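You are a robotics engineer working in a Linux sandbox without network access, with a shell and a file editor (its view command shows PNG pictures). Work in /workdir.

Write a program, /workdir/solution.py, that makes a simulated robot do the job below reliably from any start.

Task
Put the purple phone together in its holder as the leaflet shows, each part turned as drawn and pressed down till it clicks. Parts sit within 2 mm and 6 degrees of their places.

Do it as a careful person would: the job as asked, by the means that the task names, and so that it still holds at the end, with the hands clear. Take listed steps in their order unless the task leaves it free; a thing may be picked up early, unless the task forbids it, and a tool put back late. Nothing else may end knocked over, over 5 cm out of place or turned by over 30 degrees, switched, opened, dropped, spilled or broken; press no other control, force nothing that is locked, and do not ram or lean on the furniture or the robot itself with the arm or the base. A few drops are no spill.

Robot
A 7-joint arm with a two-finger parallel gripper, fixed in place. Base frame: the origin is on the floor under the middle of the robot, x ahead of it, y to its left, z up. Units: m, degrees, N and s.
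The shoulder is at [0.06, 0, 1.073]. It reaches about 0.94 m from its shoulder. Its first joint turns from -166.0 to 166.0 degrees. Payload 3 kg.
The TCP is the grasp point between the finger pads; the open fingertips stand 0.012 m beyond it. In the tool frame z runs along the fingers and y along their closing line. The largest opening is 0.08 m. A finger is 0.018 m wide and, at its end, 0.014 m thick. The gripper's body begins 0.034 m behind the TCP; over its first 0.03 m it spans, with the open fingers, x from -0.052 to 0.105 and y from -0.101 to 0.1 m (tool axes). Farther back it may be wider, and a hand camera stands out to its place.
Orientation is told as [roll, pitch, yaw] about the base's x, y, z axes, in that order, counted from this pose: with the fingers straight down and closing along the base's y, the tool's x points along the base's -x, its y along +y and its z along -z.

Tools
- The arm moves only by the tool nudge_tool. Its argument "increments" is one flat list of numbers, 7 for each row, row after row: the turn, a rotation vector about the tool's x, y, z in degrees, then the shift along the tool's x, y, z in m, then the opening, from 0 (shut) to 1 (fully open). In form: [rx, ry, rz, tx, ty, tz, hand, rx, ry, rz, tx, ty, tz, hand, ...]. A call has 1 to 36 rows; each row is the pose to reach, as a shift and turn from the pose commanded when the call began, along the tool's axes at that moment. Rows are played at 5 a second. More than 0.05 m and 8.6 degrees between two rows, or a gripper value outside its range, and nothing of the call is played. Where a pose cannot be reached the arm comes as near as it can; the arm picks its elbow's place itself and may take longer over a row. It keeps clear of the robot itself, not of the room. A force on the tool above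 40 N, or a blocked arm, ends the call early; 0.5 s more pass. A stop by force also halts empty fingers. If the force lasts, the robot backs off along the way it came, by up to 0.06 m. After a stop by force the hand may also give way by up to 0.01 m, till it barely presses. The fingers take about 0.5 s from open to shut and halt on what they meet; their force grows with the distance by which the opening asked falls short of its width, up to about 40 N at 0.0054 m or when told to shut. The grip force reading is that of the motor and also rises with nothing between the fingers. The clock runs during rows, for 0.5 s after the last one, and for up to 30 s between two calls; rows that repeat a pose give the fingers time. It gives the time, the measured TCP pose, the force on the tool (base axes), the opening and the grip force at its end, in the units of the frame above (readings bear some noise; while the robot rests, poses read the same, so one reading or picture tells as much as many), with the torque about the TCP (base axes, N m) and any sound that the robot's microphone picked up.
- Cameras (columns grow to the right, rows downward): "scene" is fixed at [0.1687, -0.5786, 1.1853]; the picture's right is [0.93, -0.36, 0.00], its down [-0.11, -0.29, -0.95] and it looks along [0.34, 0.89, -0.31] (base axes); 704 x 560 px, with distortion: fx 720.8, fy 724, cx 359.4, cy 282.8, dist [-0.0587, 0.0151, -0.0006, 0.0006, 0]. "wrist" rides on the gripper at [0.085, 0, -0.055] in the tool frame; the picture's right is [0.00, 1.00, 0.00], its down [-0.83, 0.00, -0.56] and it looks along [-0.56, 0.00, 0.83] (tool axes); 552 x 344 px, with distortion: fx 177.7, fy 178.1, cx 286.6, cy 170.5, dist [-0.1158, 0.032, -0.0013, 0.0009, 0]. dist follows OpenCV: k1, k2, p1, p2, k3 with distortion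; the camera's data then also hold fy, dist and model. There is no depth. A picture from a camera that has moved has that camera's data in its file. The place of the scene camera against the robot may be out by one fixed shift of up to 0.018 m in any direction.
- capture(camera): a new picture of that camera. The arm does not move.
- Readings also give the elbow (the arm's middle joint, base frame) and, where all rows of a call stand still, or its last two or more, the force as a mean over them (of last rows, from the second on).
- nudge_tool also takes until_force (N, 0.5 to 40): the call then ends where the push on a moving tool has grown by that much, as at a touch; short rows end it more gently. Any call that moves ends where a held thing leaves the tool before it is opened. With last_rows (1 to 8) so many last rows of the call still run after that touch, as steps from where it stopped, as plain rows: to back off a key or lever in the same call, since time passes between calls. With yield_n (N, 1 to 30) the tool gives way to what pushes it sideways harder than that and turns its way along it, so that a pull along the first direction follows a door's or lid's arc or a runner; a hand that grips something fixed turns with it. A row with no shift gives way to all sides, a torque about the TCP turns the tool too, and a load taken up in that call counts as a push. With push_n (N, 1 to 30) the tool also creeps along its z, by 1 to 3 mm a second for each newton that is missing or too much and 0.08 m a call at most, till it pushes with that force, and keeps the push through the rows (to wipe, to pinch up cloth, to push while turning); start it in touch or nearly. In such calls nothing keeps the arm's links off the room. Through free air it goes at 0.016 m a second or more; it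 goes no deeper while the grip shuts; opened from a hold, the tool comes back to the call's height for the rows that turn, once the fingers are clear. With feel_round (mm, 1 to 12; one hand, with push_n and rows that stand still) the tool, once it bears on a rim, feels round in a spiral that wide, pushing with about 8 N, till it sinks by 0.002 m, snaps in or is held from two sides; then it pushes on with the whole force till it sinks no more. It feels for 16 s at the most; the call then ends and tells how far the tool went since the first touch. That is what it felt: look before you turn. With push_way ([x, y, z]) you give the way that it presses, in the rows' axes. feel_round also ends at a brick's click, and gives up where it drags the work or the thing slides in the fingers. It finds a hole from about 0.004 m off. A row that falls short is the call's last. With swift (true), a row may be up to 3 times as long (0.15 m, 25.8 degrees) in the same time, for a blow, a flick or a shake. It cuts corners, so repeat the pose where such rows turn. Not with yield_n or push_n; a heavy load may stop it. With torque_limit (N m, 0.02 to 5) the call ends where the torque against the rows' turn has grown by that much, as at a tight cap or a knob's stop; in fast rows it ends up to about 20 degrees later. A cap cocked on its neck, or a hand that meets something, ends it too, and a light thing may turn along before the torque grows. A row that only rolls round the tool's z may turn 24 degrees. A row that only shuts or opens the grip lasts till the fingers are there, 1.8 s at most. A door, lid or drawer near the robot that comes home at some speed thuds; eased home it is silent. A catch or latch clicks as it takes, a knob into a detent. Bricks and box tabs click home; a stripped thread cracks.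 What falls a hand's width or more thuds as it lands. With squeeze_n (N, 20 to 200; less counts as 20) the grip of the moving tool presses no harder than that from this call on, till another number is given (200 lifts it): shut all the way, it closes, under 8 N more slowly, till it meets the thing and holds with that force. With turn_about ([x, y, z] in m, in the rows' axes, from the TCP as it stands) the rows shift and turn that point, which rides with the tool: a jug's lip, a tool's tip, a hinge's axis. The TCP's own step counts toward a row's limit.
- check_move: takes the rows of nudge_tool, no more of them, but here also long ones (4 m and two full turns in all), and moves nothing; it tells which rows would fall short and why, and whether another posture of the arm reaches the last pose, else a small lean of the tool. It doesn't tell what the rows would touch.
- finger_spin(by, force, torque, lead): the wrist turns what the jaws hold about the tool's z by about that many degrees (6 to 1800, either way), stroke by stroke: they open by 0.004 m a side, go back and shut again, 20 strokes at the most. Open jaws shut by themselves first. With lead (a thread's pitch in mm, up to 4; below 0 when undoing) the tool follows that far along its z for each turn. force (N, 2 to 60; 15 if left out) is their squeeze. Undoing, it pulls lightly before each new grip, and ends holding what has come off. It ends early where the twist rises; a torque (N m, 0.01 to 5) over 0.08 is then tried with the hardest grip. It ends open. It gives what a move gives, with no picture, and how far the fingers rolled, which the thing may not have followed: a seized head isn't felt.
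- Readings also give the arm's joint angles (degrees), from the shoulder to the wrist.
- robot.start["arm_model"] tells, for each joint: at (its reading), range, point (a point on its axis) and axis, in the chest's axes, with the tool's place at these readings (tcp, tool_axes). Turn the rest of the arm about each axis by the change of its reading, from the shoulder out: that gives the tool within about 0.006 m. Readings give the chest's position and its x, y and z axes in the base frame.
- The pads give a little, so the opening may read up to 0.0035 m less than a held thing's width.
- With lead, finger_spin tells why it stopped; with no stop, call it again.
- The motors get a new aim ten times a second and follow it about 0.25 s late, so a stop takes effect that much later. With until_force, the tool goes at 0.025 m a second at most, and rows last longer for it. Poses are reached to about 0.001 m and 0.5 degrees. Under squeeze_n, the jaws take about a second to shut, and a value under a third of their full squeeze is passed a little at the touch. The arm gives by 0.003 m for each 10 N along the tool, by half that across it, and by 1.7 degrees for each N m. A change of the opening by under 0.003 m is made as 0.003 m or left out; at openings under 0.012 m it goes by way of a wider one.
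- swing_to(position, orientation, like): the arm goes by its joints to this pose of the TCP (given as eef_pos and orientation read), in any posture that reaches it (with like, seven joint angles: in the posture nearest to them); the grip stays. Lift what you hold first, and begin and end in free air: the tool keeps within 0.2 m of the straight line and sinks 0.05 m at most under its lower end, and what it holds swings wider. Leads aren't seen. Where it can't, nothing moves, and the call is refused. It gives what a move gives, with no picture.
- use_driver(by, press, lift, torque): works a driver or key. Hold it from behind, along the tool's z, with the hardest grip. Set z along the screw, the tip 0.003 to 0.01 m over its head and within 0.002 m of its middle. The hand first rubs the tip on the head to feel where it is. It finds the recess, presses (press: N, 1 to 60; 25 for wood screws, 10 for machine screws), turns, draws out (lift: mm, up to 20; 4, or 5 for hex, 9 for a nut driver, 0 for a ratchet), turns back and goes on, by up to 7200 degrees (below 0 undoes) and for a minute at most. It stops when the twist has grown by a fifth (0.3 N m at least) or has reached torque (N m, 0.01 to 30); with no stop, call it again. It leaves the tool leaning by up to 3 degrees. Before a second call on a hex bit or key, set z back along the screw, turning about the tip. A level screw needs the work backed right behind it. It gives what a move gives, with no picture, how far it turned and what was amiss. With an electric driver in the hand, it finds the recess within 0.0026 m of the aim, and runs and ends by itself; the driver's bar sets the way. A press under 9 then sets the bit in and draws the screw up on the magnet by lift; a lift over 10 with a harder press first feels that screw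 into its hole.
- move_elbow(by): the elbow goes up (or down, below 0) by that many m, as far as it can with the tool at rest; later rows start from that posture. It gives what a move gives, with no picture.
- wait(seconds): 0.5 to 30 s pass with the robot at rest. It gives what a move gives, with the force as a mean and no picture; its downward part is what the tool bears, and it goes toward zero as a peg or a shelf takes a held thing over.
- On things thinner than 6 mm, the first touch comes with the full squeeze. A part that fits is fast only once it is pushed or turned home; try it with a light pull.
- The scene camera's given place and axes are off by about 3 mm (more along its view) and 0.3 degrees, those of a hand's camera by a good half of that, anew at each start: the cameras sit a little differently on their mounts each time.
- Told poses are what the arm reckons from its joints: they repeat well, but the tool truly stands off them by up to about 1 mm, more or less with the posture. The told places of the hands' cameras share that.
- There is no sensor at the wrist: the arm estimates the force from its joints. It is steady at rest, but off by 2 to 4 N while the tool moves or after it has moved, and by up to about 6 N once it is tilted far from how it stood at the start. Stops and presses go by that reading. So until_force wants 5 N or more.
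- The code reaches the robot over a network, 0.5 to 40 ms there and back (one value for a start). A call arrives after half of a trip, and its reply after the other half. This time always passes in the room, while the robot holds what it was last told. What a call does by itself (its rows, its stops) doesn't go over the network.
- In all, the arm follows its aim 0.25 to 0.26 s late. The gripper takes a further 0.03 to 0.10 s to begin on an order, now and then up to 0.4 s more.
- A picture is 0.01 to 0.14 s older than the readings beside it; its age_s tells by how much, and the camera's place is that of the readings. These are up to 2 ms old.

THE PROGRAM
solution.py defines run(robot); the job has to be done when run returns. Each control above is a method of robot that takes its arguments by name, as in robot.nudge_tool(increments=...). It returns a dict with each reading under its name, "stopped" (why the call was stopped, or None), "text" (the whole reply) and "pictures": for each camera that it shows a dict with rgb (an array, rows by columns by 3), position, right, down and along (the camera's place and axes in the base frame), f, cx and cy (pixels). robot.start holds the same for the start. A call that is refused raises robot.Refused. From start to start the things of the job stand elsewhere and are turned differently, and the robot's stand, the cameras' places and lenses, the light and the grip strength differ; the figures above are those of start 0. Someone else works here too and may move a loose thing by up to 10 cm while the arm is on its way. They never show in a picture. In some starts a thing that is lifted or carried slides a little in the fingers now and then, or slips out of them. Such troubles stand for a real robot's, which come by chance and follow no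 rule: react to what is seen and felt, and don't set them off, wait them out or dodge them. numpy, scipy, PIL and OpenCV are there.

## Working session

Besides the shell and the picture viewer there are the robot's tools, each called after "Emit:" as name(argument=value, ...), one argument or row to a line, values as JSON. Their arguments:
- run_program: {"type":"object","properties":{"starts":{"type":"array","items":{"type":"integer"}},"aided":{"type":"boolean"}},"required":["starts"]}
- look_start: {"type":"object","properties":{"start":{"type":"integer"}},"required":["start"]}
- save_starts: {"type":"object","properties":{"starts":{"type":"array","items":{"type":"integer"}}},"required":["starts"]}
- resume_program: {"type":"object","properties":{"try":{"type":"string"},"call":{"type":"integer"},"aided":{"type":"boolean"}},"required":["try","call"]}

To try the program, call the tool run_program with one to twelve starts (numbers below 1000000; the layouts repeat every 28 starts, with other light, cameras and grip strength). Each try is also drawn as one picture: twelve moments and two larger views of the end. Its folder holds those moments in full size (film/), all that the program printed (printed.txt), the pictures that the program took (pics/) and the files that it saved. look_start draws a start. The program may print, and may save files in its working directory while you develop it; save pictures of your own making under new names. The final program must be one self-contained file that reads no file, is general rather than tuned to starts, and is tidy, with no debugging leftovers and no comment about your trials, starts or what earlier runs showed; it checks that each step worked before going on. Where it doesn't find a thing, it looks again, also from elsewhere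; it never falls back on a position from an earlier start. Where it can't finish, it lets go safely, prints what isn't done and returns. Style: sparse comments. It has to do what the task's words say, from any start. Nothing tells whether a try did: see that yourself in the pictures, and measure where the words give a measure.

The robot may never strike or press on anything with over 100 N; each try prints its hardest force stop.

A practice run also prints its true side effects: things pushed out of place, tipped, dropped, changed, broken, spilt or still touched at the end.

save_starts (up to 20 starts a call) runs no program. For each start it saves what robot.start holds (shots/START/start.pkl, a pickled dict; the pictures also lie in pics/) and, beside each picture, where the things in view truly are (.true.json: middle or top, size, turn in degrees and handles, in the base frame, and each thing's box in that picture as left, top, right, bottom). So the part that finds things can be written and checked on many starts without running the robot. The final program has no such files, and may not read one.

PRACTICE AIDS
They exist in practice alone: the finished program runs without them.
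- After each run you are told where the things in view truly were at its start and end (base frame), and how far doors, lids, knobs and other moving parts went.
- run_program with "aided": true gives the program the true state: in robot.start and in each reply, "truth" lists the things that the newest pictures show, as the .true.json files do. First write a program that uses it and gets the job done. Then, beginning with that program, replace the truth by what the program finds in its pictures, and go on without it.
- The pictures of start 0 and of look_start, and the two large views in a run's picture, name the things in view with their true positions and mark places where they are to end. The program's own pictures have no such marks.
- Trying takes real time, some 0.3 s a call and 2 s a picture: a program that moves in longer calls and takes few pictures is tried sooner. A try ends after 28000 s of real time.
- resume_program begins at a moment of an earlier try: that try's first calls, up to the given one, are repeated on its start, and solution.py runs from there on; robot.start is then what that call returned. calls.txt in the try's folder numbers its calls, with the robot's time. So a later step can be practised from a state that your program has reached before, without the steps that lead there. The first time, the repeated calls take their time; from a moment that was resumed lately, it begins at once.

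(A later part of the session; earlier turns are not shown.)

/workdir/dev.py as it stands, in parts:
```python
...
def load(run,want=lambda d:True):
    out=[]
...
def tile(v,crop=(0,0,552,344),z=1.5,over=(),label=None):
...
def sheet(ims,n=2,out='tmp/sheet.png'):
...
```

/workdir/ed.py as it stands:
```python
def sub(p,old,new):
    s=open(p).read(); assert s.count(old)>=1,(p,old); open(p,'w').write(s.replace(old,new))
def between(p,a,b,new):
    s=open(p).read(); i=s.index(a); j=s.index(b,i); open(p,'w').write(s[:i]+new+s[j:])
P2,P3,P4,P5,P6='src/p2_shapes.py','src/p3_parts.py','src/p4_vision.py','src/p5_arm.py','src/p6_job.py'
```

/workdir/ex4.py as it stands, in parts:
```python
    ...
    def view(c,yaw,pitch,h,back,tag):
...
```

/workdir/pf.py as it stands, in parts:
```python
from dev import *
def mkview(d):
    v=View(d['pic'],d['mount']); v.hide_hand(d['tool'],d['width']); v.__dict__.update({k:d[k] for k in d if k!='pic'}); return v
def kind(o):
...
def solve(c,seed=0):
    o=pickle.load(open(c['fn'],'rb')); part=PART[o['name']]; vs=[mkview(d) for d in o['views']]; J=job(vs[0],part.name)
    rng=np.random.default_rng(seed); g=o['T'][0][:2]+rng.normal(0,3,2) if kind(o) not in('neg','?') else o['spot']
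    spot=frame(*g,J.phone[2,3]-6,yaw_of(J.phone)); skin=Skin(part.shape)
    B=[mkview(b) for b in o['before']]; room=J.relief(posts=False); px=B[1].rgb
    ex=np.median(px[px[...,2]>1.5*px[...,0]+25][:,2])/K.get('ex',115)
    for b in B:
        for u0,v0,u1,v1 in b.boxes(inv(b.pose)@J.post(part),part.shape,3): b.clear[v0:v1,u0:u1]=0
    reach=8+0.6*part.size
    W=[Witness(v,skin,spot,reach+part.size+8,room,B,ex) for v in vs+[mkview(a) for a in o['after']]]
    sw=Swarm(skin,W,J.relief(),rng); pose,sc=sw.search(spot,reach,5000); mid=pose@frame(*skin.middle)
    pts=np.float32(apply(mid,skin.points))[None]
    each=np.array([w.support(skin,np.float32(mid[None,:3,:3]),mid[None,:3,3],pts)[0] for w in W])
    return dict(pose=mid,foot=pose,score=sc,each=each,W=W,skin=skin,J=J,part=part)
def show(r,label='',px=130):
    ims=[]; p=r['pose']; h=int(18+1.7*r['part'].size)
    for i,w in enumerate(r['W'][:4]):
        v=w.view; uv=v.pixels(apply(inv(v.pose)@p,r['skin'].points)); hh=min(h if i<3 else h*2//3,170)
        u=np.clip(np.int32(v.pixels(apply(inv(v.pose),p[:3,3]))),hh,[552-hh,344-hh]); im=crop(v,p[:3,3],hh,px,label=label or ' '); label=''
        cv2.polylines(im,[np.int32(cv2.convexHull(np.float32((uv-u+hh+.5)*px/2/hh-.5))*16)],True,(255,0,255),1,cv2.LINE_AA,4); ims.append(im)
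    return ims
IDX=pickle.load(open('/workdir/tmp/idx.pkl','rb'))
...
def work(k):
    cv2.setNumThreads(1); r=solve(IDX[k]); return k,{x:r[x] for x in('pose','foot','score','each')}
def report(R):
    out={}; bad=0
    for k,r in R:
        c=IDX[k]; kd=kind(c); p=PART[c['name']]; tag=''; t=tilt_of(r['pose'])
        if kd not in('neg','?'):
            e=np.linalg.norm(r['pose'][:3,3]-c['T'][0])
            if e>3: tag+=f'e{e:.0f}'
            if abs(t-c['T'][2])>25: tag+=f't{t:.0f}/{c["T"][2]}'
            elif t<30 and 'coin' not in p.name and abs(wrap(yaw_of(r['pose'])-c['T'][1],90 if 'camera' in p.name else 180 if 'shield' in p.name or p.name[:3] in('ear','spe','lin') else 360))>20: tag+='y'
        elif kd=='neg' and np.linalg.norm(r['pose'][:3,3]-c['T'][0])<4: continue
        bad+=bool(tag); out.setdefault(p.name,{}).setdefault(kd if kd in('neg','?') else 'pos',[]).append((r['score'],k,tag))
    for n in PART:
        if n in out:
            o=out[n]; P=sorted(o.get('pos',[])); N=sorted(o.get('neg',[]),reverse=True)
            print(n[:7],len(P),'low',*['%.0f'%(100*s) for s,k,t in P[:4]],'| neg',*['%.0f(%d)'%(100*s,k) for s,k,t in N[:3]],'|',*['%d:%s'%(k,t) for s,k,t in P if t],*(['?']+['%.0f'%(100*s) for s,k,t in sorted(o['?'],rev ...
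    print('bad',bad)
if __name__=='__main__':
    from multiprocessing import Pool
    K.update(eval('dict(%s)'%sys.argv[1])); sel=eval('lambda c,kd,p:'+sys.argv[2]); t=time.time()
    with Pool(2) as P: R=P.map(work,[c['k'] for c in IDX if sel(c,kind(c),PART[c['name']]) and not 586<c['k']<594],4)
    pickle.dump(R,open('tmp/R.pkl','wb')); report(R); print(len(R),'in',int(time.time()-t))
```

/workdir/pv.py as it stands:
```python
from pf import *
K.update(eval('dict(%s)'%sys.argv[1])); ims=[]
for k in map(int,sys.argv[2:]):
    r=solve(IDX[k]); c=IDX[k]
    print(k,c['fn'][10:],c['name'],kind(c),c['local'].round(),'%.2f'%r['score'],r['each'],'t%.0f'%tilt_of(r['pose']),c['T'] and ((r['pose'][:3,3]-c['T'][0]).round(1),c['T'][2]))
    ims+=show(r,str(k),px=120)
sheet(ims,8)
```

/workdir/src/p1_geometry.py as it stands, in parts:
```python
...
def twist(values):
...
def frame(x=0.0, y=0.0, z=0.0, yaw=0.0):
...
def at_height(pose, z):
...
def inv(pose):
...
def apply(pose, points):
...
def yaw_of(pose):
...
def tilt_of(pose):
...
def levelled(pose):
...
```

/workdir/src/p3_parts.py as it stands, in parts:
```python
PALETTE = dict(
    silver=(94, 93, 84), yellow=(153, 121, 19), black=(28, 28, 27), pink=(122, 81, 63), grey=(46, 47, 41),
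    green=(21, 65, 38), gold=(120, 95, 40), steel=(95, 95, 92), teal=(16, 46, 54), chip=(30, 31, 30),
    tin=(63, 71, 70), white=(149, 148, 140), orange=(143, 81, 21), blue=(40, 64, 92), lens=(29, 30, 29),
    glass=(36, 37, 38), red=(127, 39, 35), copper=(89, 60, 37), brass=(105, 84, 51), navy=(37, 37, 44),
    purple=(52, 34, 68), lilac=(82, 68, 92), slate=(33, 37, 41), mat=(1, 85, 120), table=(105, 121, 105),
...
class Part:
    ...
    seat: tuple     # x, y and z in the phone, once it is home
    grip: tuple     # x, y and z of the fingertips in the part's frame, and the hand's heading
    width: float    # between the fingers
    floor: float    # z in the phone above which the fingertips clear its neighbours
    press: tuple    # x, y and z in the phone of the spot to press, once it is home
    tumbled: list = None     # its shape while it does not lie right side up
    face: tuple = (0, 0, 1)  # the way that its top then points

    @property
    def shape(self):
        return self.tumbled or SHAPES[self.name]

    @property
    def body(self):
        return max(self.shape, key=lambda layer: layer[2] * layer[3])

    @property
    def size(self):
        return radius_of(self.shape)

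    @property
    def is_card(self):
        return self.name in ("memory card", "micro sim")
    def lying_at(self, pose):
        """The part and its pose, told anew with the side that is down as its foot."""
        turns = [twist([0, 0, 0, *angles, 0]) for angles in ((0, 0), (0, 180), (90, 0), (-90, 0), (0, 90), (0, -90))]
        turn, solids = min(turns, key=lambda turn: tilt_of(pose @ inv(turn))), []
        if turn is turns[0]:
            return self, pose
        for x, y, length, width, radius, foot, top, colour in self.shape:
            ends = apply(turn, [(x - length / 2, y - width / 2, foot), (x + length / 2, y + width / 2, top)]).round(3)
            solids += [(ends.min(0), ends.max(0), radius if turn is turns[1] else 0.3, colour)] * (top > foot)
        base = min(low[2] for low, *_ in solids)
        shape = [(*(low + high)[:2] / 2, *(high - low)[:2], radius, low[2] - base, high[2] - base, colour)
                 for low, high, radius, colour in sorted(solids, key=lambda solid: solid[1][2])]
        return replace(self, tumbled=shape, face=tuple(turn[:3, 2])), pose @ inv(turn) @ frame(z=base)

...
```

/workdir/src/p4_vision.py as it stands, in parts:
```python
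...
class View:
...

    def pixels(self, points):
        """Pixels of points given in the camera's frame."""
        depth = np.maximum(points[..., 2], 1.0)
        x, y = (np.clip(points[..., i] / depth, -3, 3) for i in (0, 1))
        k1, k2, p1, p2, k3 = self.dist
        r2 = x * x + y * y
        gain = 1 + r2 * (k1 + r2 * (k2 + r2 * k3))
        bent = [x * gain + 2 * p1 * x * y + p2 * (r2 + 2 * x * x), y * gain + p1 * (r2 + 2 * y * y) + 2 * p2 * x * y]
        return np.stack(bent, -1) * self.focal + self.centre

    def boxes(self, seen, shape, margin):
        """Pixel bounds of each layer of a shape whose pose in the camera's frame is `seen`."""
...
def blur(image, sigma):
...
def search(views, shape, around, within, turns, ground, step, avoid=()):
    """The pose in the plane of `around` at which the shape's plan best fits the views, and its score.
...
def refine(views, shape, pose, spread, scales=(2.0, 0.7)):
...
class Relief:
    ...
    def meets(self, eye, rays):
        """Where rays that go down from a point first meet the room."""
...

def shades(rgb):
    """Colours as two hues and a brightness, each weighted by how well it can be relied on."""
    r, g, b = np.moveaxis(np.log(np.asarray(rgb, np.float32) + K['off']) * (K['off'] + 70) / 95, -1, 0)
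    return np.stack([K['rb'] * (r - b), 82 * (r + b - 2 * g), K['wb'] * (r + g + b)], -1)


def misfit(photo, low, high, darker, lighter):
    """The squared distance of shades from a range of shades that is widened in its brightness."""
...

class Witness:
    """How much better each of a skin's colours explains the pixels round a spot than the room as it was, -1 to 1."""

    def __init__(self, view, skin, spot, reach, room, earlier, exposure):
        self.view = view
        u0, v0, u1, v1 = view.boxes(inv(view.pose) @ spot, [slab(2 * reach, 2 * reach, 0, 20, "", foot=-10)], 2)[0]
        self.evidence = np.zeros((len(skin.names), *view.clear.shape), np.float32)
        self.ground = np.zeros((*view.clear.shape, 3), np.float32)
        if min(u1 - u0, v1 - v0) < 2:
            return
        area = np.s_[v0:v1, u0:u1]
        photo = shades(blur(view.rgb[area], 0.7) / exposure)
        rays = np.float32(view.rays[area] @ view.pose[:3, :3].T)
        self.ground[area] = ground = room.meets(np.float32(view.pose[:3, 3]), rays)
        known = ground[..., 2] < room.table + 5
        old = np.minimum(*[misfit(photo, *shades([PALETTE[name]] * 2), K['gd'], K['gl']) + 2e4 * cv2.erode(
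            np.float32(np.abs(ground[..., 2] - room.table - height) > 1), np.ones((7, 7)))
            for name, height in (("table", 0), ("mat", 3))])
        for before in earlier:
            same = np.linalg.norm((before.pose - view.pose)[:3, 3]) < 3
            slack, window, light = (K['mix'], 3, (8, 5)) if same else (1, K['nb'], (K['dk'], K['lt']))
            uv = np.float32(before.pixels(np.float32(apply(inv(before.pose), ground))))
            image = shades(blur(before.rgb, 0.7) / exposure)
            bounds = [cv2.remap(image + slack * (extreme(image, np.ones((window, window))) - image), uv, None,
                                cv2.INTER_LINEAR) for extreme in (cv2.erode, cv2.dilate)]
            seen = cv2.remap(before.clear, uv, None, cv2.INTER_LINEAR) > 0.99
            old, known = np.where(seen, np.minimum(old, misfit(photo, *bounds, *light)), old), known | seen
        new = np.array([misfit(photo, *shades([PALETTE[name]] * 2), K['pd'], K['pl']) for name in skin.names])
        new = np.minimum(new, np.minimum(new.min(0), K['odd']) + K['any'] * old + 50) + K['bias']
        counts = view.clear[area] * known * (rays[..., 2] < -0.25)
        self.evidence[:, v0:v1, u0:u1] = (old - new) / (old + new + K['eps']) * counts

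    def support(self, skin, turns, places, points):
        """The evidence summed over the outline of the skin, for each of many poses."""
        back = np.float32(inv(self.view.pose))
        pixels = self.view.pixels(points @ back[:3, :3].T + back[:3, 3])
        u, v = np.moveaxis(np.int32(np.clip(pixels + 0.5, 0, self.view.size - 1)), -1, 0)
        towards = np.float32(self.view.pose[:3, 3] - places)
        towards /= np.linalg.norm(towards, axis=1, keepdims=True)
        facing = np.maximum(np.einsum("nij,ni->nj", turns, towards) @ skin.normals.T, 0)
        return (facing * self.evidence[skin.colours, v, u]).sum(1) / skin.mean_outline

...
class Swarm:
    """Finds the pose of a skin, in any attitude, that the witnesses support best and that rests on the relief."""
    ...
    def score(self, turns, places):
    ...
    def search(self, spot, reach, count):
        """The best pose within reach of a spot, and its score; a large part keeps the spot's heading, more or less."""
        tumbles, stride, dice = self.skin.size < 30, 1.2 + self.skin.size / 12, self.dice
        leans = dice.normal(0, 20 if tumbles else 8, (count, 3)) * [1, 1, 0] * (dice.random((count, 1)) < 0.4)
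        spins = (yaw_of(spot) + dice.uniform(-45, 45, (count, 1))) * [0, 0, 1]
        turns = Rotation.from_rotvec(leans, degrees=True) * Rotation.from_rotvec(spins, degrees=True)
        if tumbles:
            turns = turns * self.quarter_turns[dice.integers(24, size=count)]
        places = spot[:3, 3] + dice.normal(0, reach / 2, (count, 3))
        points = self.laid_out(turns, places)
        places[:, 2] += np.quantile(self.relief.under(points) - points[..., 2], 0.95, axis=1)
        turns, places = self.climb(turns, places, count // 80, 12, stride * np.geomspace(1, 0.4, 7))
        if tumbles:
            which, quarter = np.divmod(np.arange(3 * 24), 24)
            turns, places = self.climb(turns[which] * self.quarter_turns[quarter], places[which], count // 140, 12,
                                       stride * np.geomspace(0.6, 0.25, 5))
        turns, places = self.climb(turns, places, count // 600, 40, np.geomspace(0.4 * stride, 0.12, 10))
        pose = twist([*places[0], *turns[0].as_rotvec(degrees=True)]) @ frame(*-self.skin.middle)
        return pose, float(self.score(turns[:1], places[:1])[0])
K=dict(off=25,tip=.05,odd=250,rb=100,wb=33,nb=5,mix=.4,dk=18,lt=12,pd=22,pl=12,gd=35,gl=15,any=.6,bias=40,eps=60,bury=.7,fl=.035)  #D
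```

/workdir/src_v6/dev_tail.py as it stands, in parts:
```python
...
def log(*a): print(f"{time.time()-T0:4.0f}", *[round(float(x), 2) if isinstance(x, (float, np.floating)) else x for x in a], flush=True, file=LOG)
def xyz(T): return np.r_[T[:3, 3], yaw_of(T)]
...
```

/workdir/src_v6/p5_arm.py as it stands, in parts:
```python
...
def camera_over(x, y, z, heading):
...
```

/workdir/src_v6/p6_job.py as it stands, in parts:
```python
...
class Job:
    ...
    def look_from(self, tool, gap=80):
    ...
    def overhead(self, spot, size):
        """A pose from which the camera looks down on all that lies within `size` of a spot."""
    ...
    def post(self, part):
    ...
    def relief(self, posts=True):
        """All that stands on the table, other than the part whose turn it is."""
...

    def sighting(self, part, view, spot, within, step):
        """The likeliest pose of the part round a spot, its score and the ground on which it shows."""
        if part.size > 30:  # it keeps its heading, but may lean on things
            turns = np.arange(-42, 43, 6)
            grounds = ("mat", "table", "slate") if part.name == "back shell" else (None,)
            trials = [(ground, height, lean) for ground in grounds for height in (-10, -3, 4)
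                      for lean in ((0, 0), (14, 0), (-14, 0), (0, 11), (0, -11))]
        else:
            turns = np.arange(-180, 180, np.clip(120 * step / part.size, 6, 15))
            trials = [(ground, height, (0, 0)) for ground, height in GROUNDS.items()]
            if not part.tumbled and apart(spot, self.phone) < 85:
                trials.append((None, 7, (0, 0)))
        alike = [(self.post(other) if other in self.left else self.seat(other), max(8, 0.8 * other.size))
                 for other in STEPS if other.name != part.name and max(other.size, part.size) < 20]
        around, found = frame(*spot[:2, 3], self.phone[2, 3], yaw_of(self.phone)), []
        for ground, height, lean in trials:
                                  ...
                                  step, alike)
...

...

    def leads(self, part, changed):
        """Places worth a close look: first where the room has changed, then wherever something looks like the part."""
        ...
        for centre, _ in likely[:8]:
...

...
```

View /workdir/tmp/sheet.png

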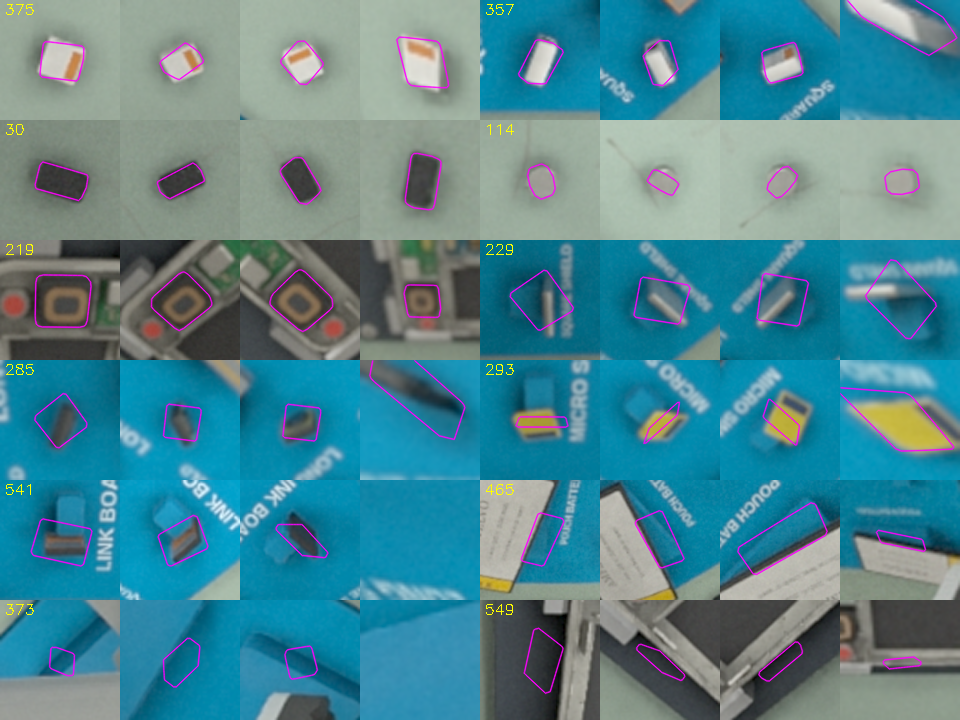

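```bash
cd /workdir && python3 - <<'E'
from ed import *
between(P4,'def shades(','class Witness','''def misfit(rgb, low, high, dimmest, brightest):
    """How far colours are from a range of colours that may be lit more or less brightly; hue counts most."""
    low, high = np.float32(low), np.float32(high)
    light = np.clip(2 * rgb.sum(-1) / ((low + high).sum(-1) + 1), dimmest, brightest)[..., None]
    r, g, b = np.moveaxis(np.log((rgb + K['off']) / (np.clip(rgb, low * light, high * light) + K['off'])), -1, 0) * (K['off'] + 70) / 95
    return (K['rb'] * (r - b)) ** 2 + (82 * (r + b - 2 * g)) ** 2 + (K['wb'] * (r + g + b)) ** 2


''')
between(P4,'        photo = shades(blur','    def support','''        photo = blur(view.rgb[area], 0.7) / exposure
        rays = np.float32(view.rays[area] @ view.pose[:3, :3].T)
        self.ground[area] = ground = room.meets(np.float32(view.pose[:3, 3]), rays)
        height = ground[..., 2] - room.table
        mat, table = (misfit(photo, PALETTE[name], PALETTE[name], dimmest, 1.25) for name, dimmest in
                      (("mat", 0.4), ("table", K['gd'])))
        old, known = np.where(cv2.erode(height, np.ones((7, 7))) < 1, np.minimum(mat, table), mat), height < 5
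        for before in earlier:
            same = np.linalg.norm((before.pose - view.pose)[:3, 3]) < 3
            slack, window, light = (K['mix'], 3, (0.9, 1.07)) if same else (1, K['nb'], (K['dk'], K['lt']))
            uv = np.float32(before.pixels(np.float32(apply(inv(before.pose), ground))))
            image = blur(before.rgb, 0.7) / exposure
            bounds = [cv2.remap(image + slack * (extreme(image, np.ones((window, window))) - image), uv, None,
                                cv2.INTER_LINEAR) for extreme in (cv2.erode, cv2.dilate)]
            seen = cv2.remap(before.trusted, uv, None, cv2.INTER_LINEAR) > 0.99
            old, known = np.where(seen, np.minimum(old, misfit(photo, *bounds, *light)), old), known | seen
        new = np.array([misfit(photo, PALETTE[name], PALETTE[name], K['pd'], K['pl']) for name in skin.names])
        new = np.minimum(new, np.minimum(new.min(0), K['odd']) + K['any'] * old + 50) + K['bias']
        counts = view.trusted[area] * known * (rays[..., 2] < -0.25)
        self.evidence[:, v0:v1, u0:u1] = (old - new) / (old + new + K['eps']) * counts

''')
sub(P4,'''    def pixels(self, points):''','''    @property
    def trusted(self):
        """1 where the room is seen well: away from the hand and from the picture's far corners and rim."""
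        within = self.clear * (np.linalg.norm(self.rays, axis=2) < K['fov'])
        return cv2.erode(within, np.ones((5, 5)), borderValue=0)

    def pixels(self, points):''')
between(P4,"K=dict(","  #D","K=dict(off=45,tip=.05,odd=250,fov=2.0,rb=100,wb=33,nb=5,mix=.4,dk=.75,lt=1.2,pd=.65,pl=1.2,gd=.6,any=.6,bias=40,eps=60,bury=.7,fl=.035)")
E
cat > t18.py <<'E'
from pf import *
ims=[]
for k in (375,30):
    o=pickle.load(open(IDX[k]['fn'],'rb')); v=mkview(o['after'][1]); im=tile(v,z=1,label=str(k)); im[v.trusted==0]=im[v.trusted==0]*[1,.6,.6]
    u=v.pixels(apply(inv(v.pose),IDX[k]['T'][0])); cv2.circle(im,(int(u[0]),int(u[1])),8,(255,0,255)); ims.append(im)
sheet(ims,2)
E
python3 t18.py; export OMP_NUM_THREADS=1 OPENBLAS_NUM_THREADS=1; SEL="(kd not in('neg','?') and p.size<30 and not (p.is_card and c['k']%3)) or (c['k']%4==1 and p.size<30)"; python3 pf.py "" "$SEL" 2>&1| tail -18| cut -c1-200
```

```text
port bo 17 low -11 -7 27 28 | neg | 469:e3t85/32 164:t85/31
headpho 15 low 20 27 27 33 | neg -14(373) -31(361) -34(365) | 282:t180/0 105:t180/0 166:t180/0 79:t180/0
ear spe 11 low 40 40 40 41 | neg | 30:t132/180
selfie  10 low 52 54 56 59 | neg |
coin mo 8 low -9 -8 -4 4 | neg -45(113) | 114:t113/180
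speaker 13 low -26 -12 51 64 | neg | 218:e6t122/0 219:e9t111/0
square  13 low 16 19 19 21 | neg -14(221) -16(129) -18(225) | 37:t180/0 249:t180/0 229:e3t61/90 226:e4t119/90 230:e4t0/180 233:t180/0 224:e4t180/0
zoom ca 11 low 37 44 52 55 | neg | 86:t178/0 185:t178/0 472:t179/0
wide ca 17 low 28 29 36 36 | neg |
memory  24 low 76 90 93 94 | neg |
micro s 30 low 47 73 76 80 | neg | 525:y
long sh 11 low -6 -4 8 9 | neg 17(445) -16(465) -19(449) | 436:e4t113/180 145:e3t122/0 142:e3t125/0 143:e4t121/0 272:e5t68/0 53:t157/0 89:t180/0 487:t180/0 192:t177/0 526:t180/0
link bo 23 low 19 24 26 26 | neg 21(549) -7(561) -12(573) |
antenna 0 low | neg | ? 56 33 29 18 11 -17
camera  0 low | neg | ? 82 81 34 3 -1 -7 -11 -23 -29
bad 31
265 in 199
```

View /workdir/tmp/sheet.png

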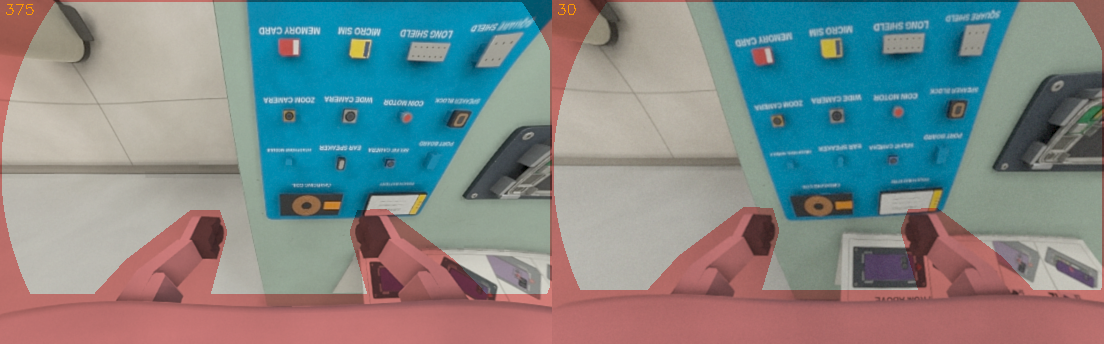

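```bash
cd /workdir && python3 - <<'E'
from ed import *
sub(P4,'''            image = blur(before.rgb, 0.7) / exposure
            bounds = [cv2.remap(image + slack * (extreme(image, np.ones((window, window))) - image), uv, None,
                                cv2.INTER_LINEAR) for extreme in (cv2.erode, cv2.dilate)]
''','''            image = blur(before.rgb, K['bb']) / exposure
            spans = [extreme(image, np.ones((window, window))) - image for extreme in (cv2.erode, cv2.dilate)]
            bounds = [cv2.remap(image + slack * (span - span.clip(-K['db'], K['db'])), uv, None, cv2.INTER_LINEAR) for span in spans]
''')
sub(P4,"K=dict(","K=dict(bb=.9,db=4,")
sub('pf.py',"if abs(t-c['T'][2])>25:","if abs(min(t,180-t)-min(c['T'][2],180-c['T'][2]))>25:")
sub('pf.py',"elif t<30 and","elif t<30 and c['T'][2]<30 and")
sub('pf.py',"    print('bad',bad)","""    P=np.array([s for o in out.values() for s,*_ in o.get('pos',[])]); N=np.array([s for o in out.values() for s,*_ in o.get('neg',[])])
    print('bad',bad,'pos q',np.quantile(P,[.02,.05,.1,.25,.5]),'neg q',np.quantile(N,[.5,.8,.9,1]) if len(N) else '')""")
E
export OMP_NUM_THREADS=1 OPENBLAS_NUM_THREADS=1; SEL="(kd not in('neg','?') and p.size<30 and not (p.is_card and c['k']%6)) or (c['k']%4==1 and p.size<30 and kd=='neg')"; python3 pf.py "" "$SEL" 2>&1| tail -15| cut -c1-200; python3 pf.py "bias=15,wb=42" "$SEL" 2>&1 | tail -2
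```

```text
port bo 17 low -1 2 28 42 | neg | 469:t80/32 164:e3t83/31
headpho 15 low 21 29 29 33 | neg -14(373) -28(361) -28(365) |
ear spe 11 low 40 40 41 41 | neg | 30:t132/180
selfie  10 low 54 59 60 61 | neg |
coin mo 8 low -5 -1 2 15 | neg -38(113) | 114:t113/180 82:e3
speaker 13 low -10 1 51 64 | neg | 218:e3
square  13 low 33 38 39 46 | neg -11(221) -14(121) -15(125) | 229:e4t118/90 226:e4t115/90 230:e4 224:e4
zoom ca 11 low 37 44 52 57 | neg |
wide ca 17 low 31 34 36 36 | neg |
memory  8 low 97 105 114 118 | neg |
micro s 10 low 102 105 105 115 | neg |
long sh 11 low 0 21 21 32 | neg 17(465) 13(445) -17(449) | 272:e4t74/0 145:t153/0
link bo 23 low 20 25 27 27 | neg 28(549) -3(573) -7(561) |
bad 12 pos q [-0.    0.17  0.28  0.43  0.66] neg q [-0.19 -0.12 -0.04  0.28]
200 in 163
bad 11 pos q [0.05 0.22 0.34 0.51 0.71] neg q [-0.17 -0.07  0.03  0.34]
200 in 161
```

```bash
cd /workdir && python3 - <<'E'
from ed import *
sub(P4,"bias=40","bias=20"); sub(P4,"wb=33","wb=40")
sub(P4,'''        pose = twist([*places[0], *turns[0].as_rotvec(degrees=True)]) @ frame(*-self.skin.middle)
        return pose, float(self.score(turns[:1], places[:1])[0])
''','''        return twist([*places[0], *turns[0].as_rotvec(degrees=True)]) @ frame(*-self.skin.middle)

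    def rate(self, pose):
        return float(self.score(Rotation.from_matrix(pose[None, :3, :3]), apply(pose, [self.skin.middle]))[0])
''')
sub(P4,'"""The best pose within reach of a spot, and its score; a large part keeps the spot\'s heading, more or less."""','"""The best pose within reach of a spot; a large part stays face up and near the spot\'s heading."""')
between(P6,'    def sighting(','    def leads(','''    def swarm(self, skin, views, spot, reach):
        room = self.relief(posts=False)
        witnesses = [Witness(view, skin, spot, reach + skin.size + 8, room, self.earlier, self.exposure)
                     for view in views]
        return Swarm(skin, witnesses, self.relief(), self.arm.dice)

    def readings(self, part, views, pose, middle):
        """Poses that fit much the same outline: the one found, the face turned down, and the face's pattern up."""
        step, centred = max(0.5, part.size / 45), pose @ frame(*middle)
        turned = centred @ twist([0, 0, 0, 180, 0, 0])
        up, down = sorted((centred, turned), key=tilt_of)
        yield pose
        if part.size < 30:
            yield (turned if 50 < tilt_of(pose) < 130 else down) @ frame(*-middle)
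        planes = [up] * (8 < tilt_of(up) < 50) + [levelled(up) @ frame(z=z) for z in (-3, -1.5, 0, 1.5)]
        turns = np.arange(-180, 180, 6) if part.size < 30 else np.arange(-6, 7, 2)
        yield max((search(views, part.shape, plane @ frame(*-middle), 4 + part.size / 8, turns, None, step)
                   for plane in planes), key=lambda found: found[1])[0]

    def polish(self, part, views, pose, relief):
        """Lays the part's edges onto the views; gives its pose and how well edges and pattern agree."""
        lying, rough = part.lying_at(pose)
        tilted, _ = refine(views, lying.shape, rough, [2, 2, 2, 7, 7, 5], scales=(3.0, 1.5, 0.7))
        under = relief.under(apply(tilted, lying.footprint))
        flat = np.ptp(under) == 0 and abs(tilted[2, 3] - under.max()) < 3
        if flat or tilt_of(tilted) < 6:
            fitted, edges = refine(views, lying.shape, levelled(tilted), [2, 2, 2, 0, 0, 3])
        else:
            fitted, edges = refine(views, lying.shape, tilted, [1, 1, 1, 2, 2, 2], scales=(0.7,))
        face = 0.25 if lying.tumbled else search(views, part.shape, fitted, 1, (0,), None, max(0.5, part.size / 45))[1]
        if flat:
            fitted = at_height(fitted, under.max())
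        self.feat = edges, face, flat  #D
        return fitted @ inv(rough) @ pose, K['ws'] * edges + K['wf'] * (face - 0.25)

    def inspect(self, part, skin, spot, wide_views):
        """A close look from three sides at what may be the part; gives how sure that is, and its pose."""
        spot, reach = frame(*spot[:3, 3], yaw_of(self.phone)), 8 + 0.6 * part.size
        views = [self.look_from(self.overhead(spot @ frame(yaw=180), 1.5 * part.size + 12))]
        views += [self.look_from(spot @ frame(yaw=heading) @ camera_over(-45 - 0.5 * part.size, 0, 8 + part.size, 0))
                  for heading in (135, 45)]
        swarm = self.swarm(skin, views + wide_views, spot, reach)
        found = [(0.0, swarm.search(spot, reach, 5000))]
        self.feats = []  #D
        for guess in self.readings(part, views, found[0][1], skin.middle):
            pose, agreement = self.polish(part, views, guess, swarm.relief)
            found.append((swarm.rate(pose) + agreement, pose))
            self.feats.append((pose, swarm.rate(pose), *self.feat, guess, swarm.rate(guess)))  #D
            log("    reading", xyz(inv(self.phone) @ pose), tilt_of(pose), "R", swarm.rate(guess), swarm.rate(pose), "S F", *self.feat)  #D
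        return max(found, key=lambda reading: reading[0])

''')
sub(P4,"K=dict(","K=dict(ws=.5,wf=.6,")
between('pf.py',"    B=[mkview","def show",'''    B=[mkview(b) for b in o['before']]; px=B[1].rgb
    J.exposure=np.median(px[px[...,2]>1.5*px[...,0]+25][:,2])/K.get('ex',115); J.earlier=B
    for b in B:
        for u0,v0,u1,v1 in b.boxes(inv(b.pose)@J.post(part),part.shape,3): b.clear[v0:v1,u0:u1]=0
    it=iter(vs); J.look_from=lambda *a:next(it); J.overhead=lambda *a:None; A=[mkview(a) for a in o['after']]
    sc,pose=J.inspect(part,skin,spot,A)
    return dict(pose=pose@frame(*skin.middle),feats=[(f[0]@frame(*skin.middle),*f[1:5],f[5]@frame(*skin.middle),f[6]) for f in J.feats],score=sc,W=vs+A,skin=skin,J=J,part=part)
''')
sub('pf.py',"v=w.view; uv","v=w; uv"); sub('pf.py',"('pose','foot','score','each')","('pose','feats','score')")
sub('pf.py',"if abs(min(t,180-t)-min(c['T'][2],180-c['T'][2]))>25:","if abs(t-c['T'][2])>12:"); sub('pf.py',"if e>3:","if e>2:"); sub('pf.py',"else 360))>20","else 360))>7")
sub('pf.py',"from dev import *\n","from dev import *\nimport dev; dev.log=lambda *a:None\n")
sub('pv.py',",r['each']",",[np.array(f[1:4]+(tilt_of(f[0]),)).round(2).tolist() for f in r['feats']]")
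E
export OMP_NUM_THREADS=1 OPENBLAS_NUM_THREADS=1; SEL="(kd not in('neg','?') and not (p.is_card and c['k']%3)) or (c['k']%3==1 and kd in('neg','?'))"; timeout 575 python3 pf.py "" "$SEL" 2>&1| tail -23| cut -c1-200
```

```text
    sc,pose=J.inspect(part,skin,spot,A)
            ~~~~~~~~~^^^^^^^^^^^^^^^^^^
  File "/workdir/src/p6_job.py", line 210, in inspect
    for guess in self.readings(part, views, found[0][1], skin.middle):
                 ~~~~~~~~~~~~~^^^^^^^^^^^^^^^^^^^^^^^^^^^^^^^^^^^^^^^
  File "/workdir/src/p6_job.py", line 180, in readings
    planes = [up] * (8 < tilt_of(up) < 50) + [levelled(up) @ frame(z=z) for z in (-3, -1.5, 0, 1.5)]
             ~~~~~^~~~~~~~~~~~~~~~~~~~~~~~
TypeError: can't multiply sequence by non-int of type 'numpy.bool'
"""

The above exception was the direct cause of the following exception:

Traceback (most recent call last):
  File "/workdir/pf.py", line 50, in <module>
    with Pool(2) as P: R=P.map(work,[c['k'] for c in IDX if sel(c,kind(c),PART[c['name']]) and not 586<c['k']<594],4)
                         ~~~~~^^^^^^^^^^^^^^^^^^^^^^^^^^^^^^^^^^^^^^^^^^^^^^^^^^^^^^^^^^^^^^^^^^^^^^^^^^^^^^^^^^^^^^^
TypeError: can't multiply sequence by non-int of type 'numpy.bool'
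```

```bash
cd /workdir; sed -i 's/\[up\] \* (8 < tilt_of(up) < 50)/[up] * int(8 < tilt_of(up) < 50)/' src/p6_job.py
export OMP_NUM_THREADS=1 OPENBLAS_NUM_THREADS=1; SEL="(kd not in('neg','?') and not (p.is_card and c['k']%3)) or (c['k']%3==1 and kd in('neg','?'))"; python3 pf.py "" "$SEL" 2>&1| tail -23| cut -c1-200
```

```text
  File "/workdir/src/p4_vision.py", line 213, in compare
    basis = self.draw(seen, np.eye(len(self.names), dtype=np.float32))
  File "/workdir/src/p4_vision.py", line 205, in draw
    return self.edges(self.paint(seen, colours))
                      ~~~~~~~~~~^^^^^^^^^^^^^^^
  File "/workdir/src/p4_vision.py", line 200, in paint
    for face, distance in [(name + " side", np.min(cuts, 0))] * (top > foot) + [(name, cuts[0])]:
                          ~~~~~~~~~~~~~~~~~~~~~~~~~~~~~~~~~~~~^~~~~~~~~~~~~~
TypeError: can't multiply sequence by non-int of type 'numpy.bool'
"""

The above exception was the direct cause of the following exception:

Traceback (most recent call last):
  File "/workdir/pf.py", line 50, in <module>
    with Pool(2) as P: R=P.map(work,[c['k'] for c in IDX if sel(c,kind(c),PART[c['name']]) and not 586<c['k']<594],4)
                         ~~~~~^^^^^^^^^^^^^^^^^^^^^^^^^^^^^^^^^^^^^^^^^^^^^^^^^^^^^^^^^^^^^^^^^^^^^^^^^^^^^^^^^^^^^^^
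TypeError: can't multiply sequence by non-int of type 'numpy.bool'
```

```bash
cd /workdir && python3 - <<'E'
from ed import *
sub(P3,"apply(turn, [(x - length / 2, y - width / 2, foot), (x + length / 2, y + width / 2, top)]).round(3)","apply(turn, [(x - length / 2, y - width / 2, foot), (x + length / 2, y + width / 2, top)]).round(3)")
sub(P4,'np.min(cuts, 0))] * (top > foot)','np.min(cuts, 0))] * int(top > foot)')
sub('pf.py',"    from multiprocessing import Pool\n","    from multiprocessing import Pool\n    sys.tracebacklimit=-1 if False else 1000\n")
E
export OMP_NUM_THREADS=1 OPENBLAS_NUM_THREADS=1; python3 pv.py "" 541 349 2>&1 | tail -3 | cut -c1-250 && SEL="(kd not in('neg','?') and not (p.is_card and c['k']%3)) or (c['k']%3==1 and kd in('neg','?'))" && python3 pf.py "" "$SEL" 2>&1| tail -23| cut -c1-200
```

```text
541 055_68_01.pkl link board side [ 182. -165.] 0.38 [[0.14, 0.5, 0.25, 90.0], [0.13, 0.49, 0.25, 90.0], [-0.3, 0.24, 0.81, 13.25]] t90 (array([-0.3,  0.8,  1.1]), 90)
349 053_68_07.pkl port board down [ 117. -138.] 1.11 [[0.8, 0.63, 0.25, 180.0], [0.8, 0.63, 0.25, 180.0], [0.0, 0.09, 0.26, 0.0]] t180 (array([0.4, 0.3, 0.9]), 174)
Still running in the background as job /tmp/bash_jobs.1000/7cfd2005df31 (pid 12919).
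```

```bash
cd /workdir; tail -n 60 /tmp/bash_jobs.1000/7cfd2005df31/stdout; ls src; wc -l src/*; cat ed.py
```

```text
541 055_68_01.pkl link board side [ 182. -165.] 0.38 [[0.14, 0.5, 0.25, 90.0], [0.13, 0.49, 0.25, 90.0], [-0.3, 0.24, 0.81, 13.25]] t90 (array([-0.3,  0.8,  1.1]), 90)
349 053_68_07.pkl port board down [ 117. -138.] 1.11 [[0.8, 0.63, 0.25, 180.0], [0.8, 0.63, 0.25, 180.0], [0.0, 0.09, 0.26, 0.0]] t180 (array([0.4, 0.3, 0.9]), 174)
chassis 11 low 69 104 108 109 | neg | 163:e3 0:e2 217:e2 279:e3 14:e3 102:e3
port bo 17 low 17 19 51 105 | neg | 164:e2t12/31 469:t8/32 346:e3 75:e2 77:e2
logic b 13 low 44 82 86 87 | neg 0(19) 0(16) 0(4) | 78:e2
headpho 15 low 64 68 69 96 | neg 3(370) 3(373) 0(367) |
ear spe 11 low 67 70 77 78 | neg | 30:t0/180
selfie  10 low 96 102 108 119 | neg |
coin mo 8 low 0 0 0 2 | neg 30(112) 0(175) 0(172) | 173:t109/90 114:t0/180
speaker 13 low 54 55 66 73 | neg | 176:e4t90/47 218:e2 219:e4
square  13 low 27 42 79 86 | neg 0(223) 0(220) 0(184) | 229:e8 226:e7t115/90 85:e2 230:e4 224:e4
zoom ca 11 low 67 88 121 122 | neg |
wide ca 17 low 72 75 106 107 | neg | 134:t180/158 137:t180/159
memory  17 low 51 143 146 153 | neg 18(292) 7(538) 0(190) | 531:e4t57/131 288:e3t0/180
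micro s 19 low 154 157 158 158 | neg | 261:t0/180 486:t0/180
long sh 11 low 0 36 44 71 | neg 12(448) 6(445) 0(466) | 52:e2t67/90
link bo 23 low 33 38 47 56 | neg 35(547) 16(559) 8(586) | 90:e2
pouch b 7 low 139 152 157 165 | neg | 91:e2
antenna 0 low | neg | ? 72 49 41 38 23 14 2 0 0
chargin 0 low | neg | ? 244
back sh 0 low | neg | ? 191 168
camera  0 low | neg | ? 197 169 159 107 29 0 0 0 0 0 0 0
bad 32 pos q [0.06 0.41 0.66 0.98 1.39] neg q [0.   0.01 0.08 0.35]
314 in 1107
dev_tail.py
p1_geometry.py
p2_shapes.py
p3_parts.py
p4_vision.py
p5_arm.py
p6_job.py
   31 src/dev_tail.py
   58 src/p1_geometry.py
   85 src/p2_shapes.py
  104 src/p3_parts.py
  442 src/p4_vision.py
  186 src/p5_arm.py
  532 src/p6_job.py
 1438 total
def sub(p,old,new):
    s=open(p).read(); assert s.count(old)>=1,(p,old); open(p,'w').write(s.replace(old,new))
def between(p,a,b,new):
    s=open(p).read(); i=s.index(a); j=s.index(b,i); open(p,'w').write(s[:i]+new+s[j:])
P2,P3,P4,P5,P6='src/p2_shapes.py','src/p3_parts.py','src/p4_vision.py','src/p5_arm.py','src/p6_job.py'
```

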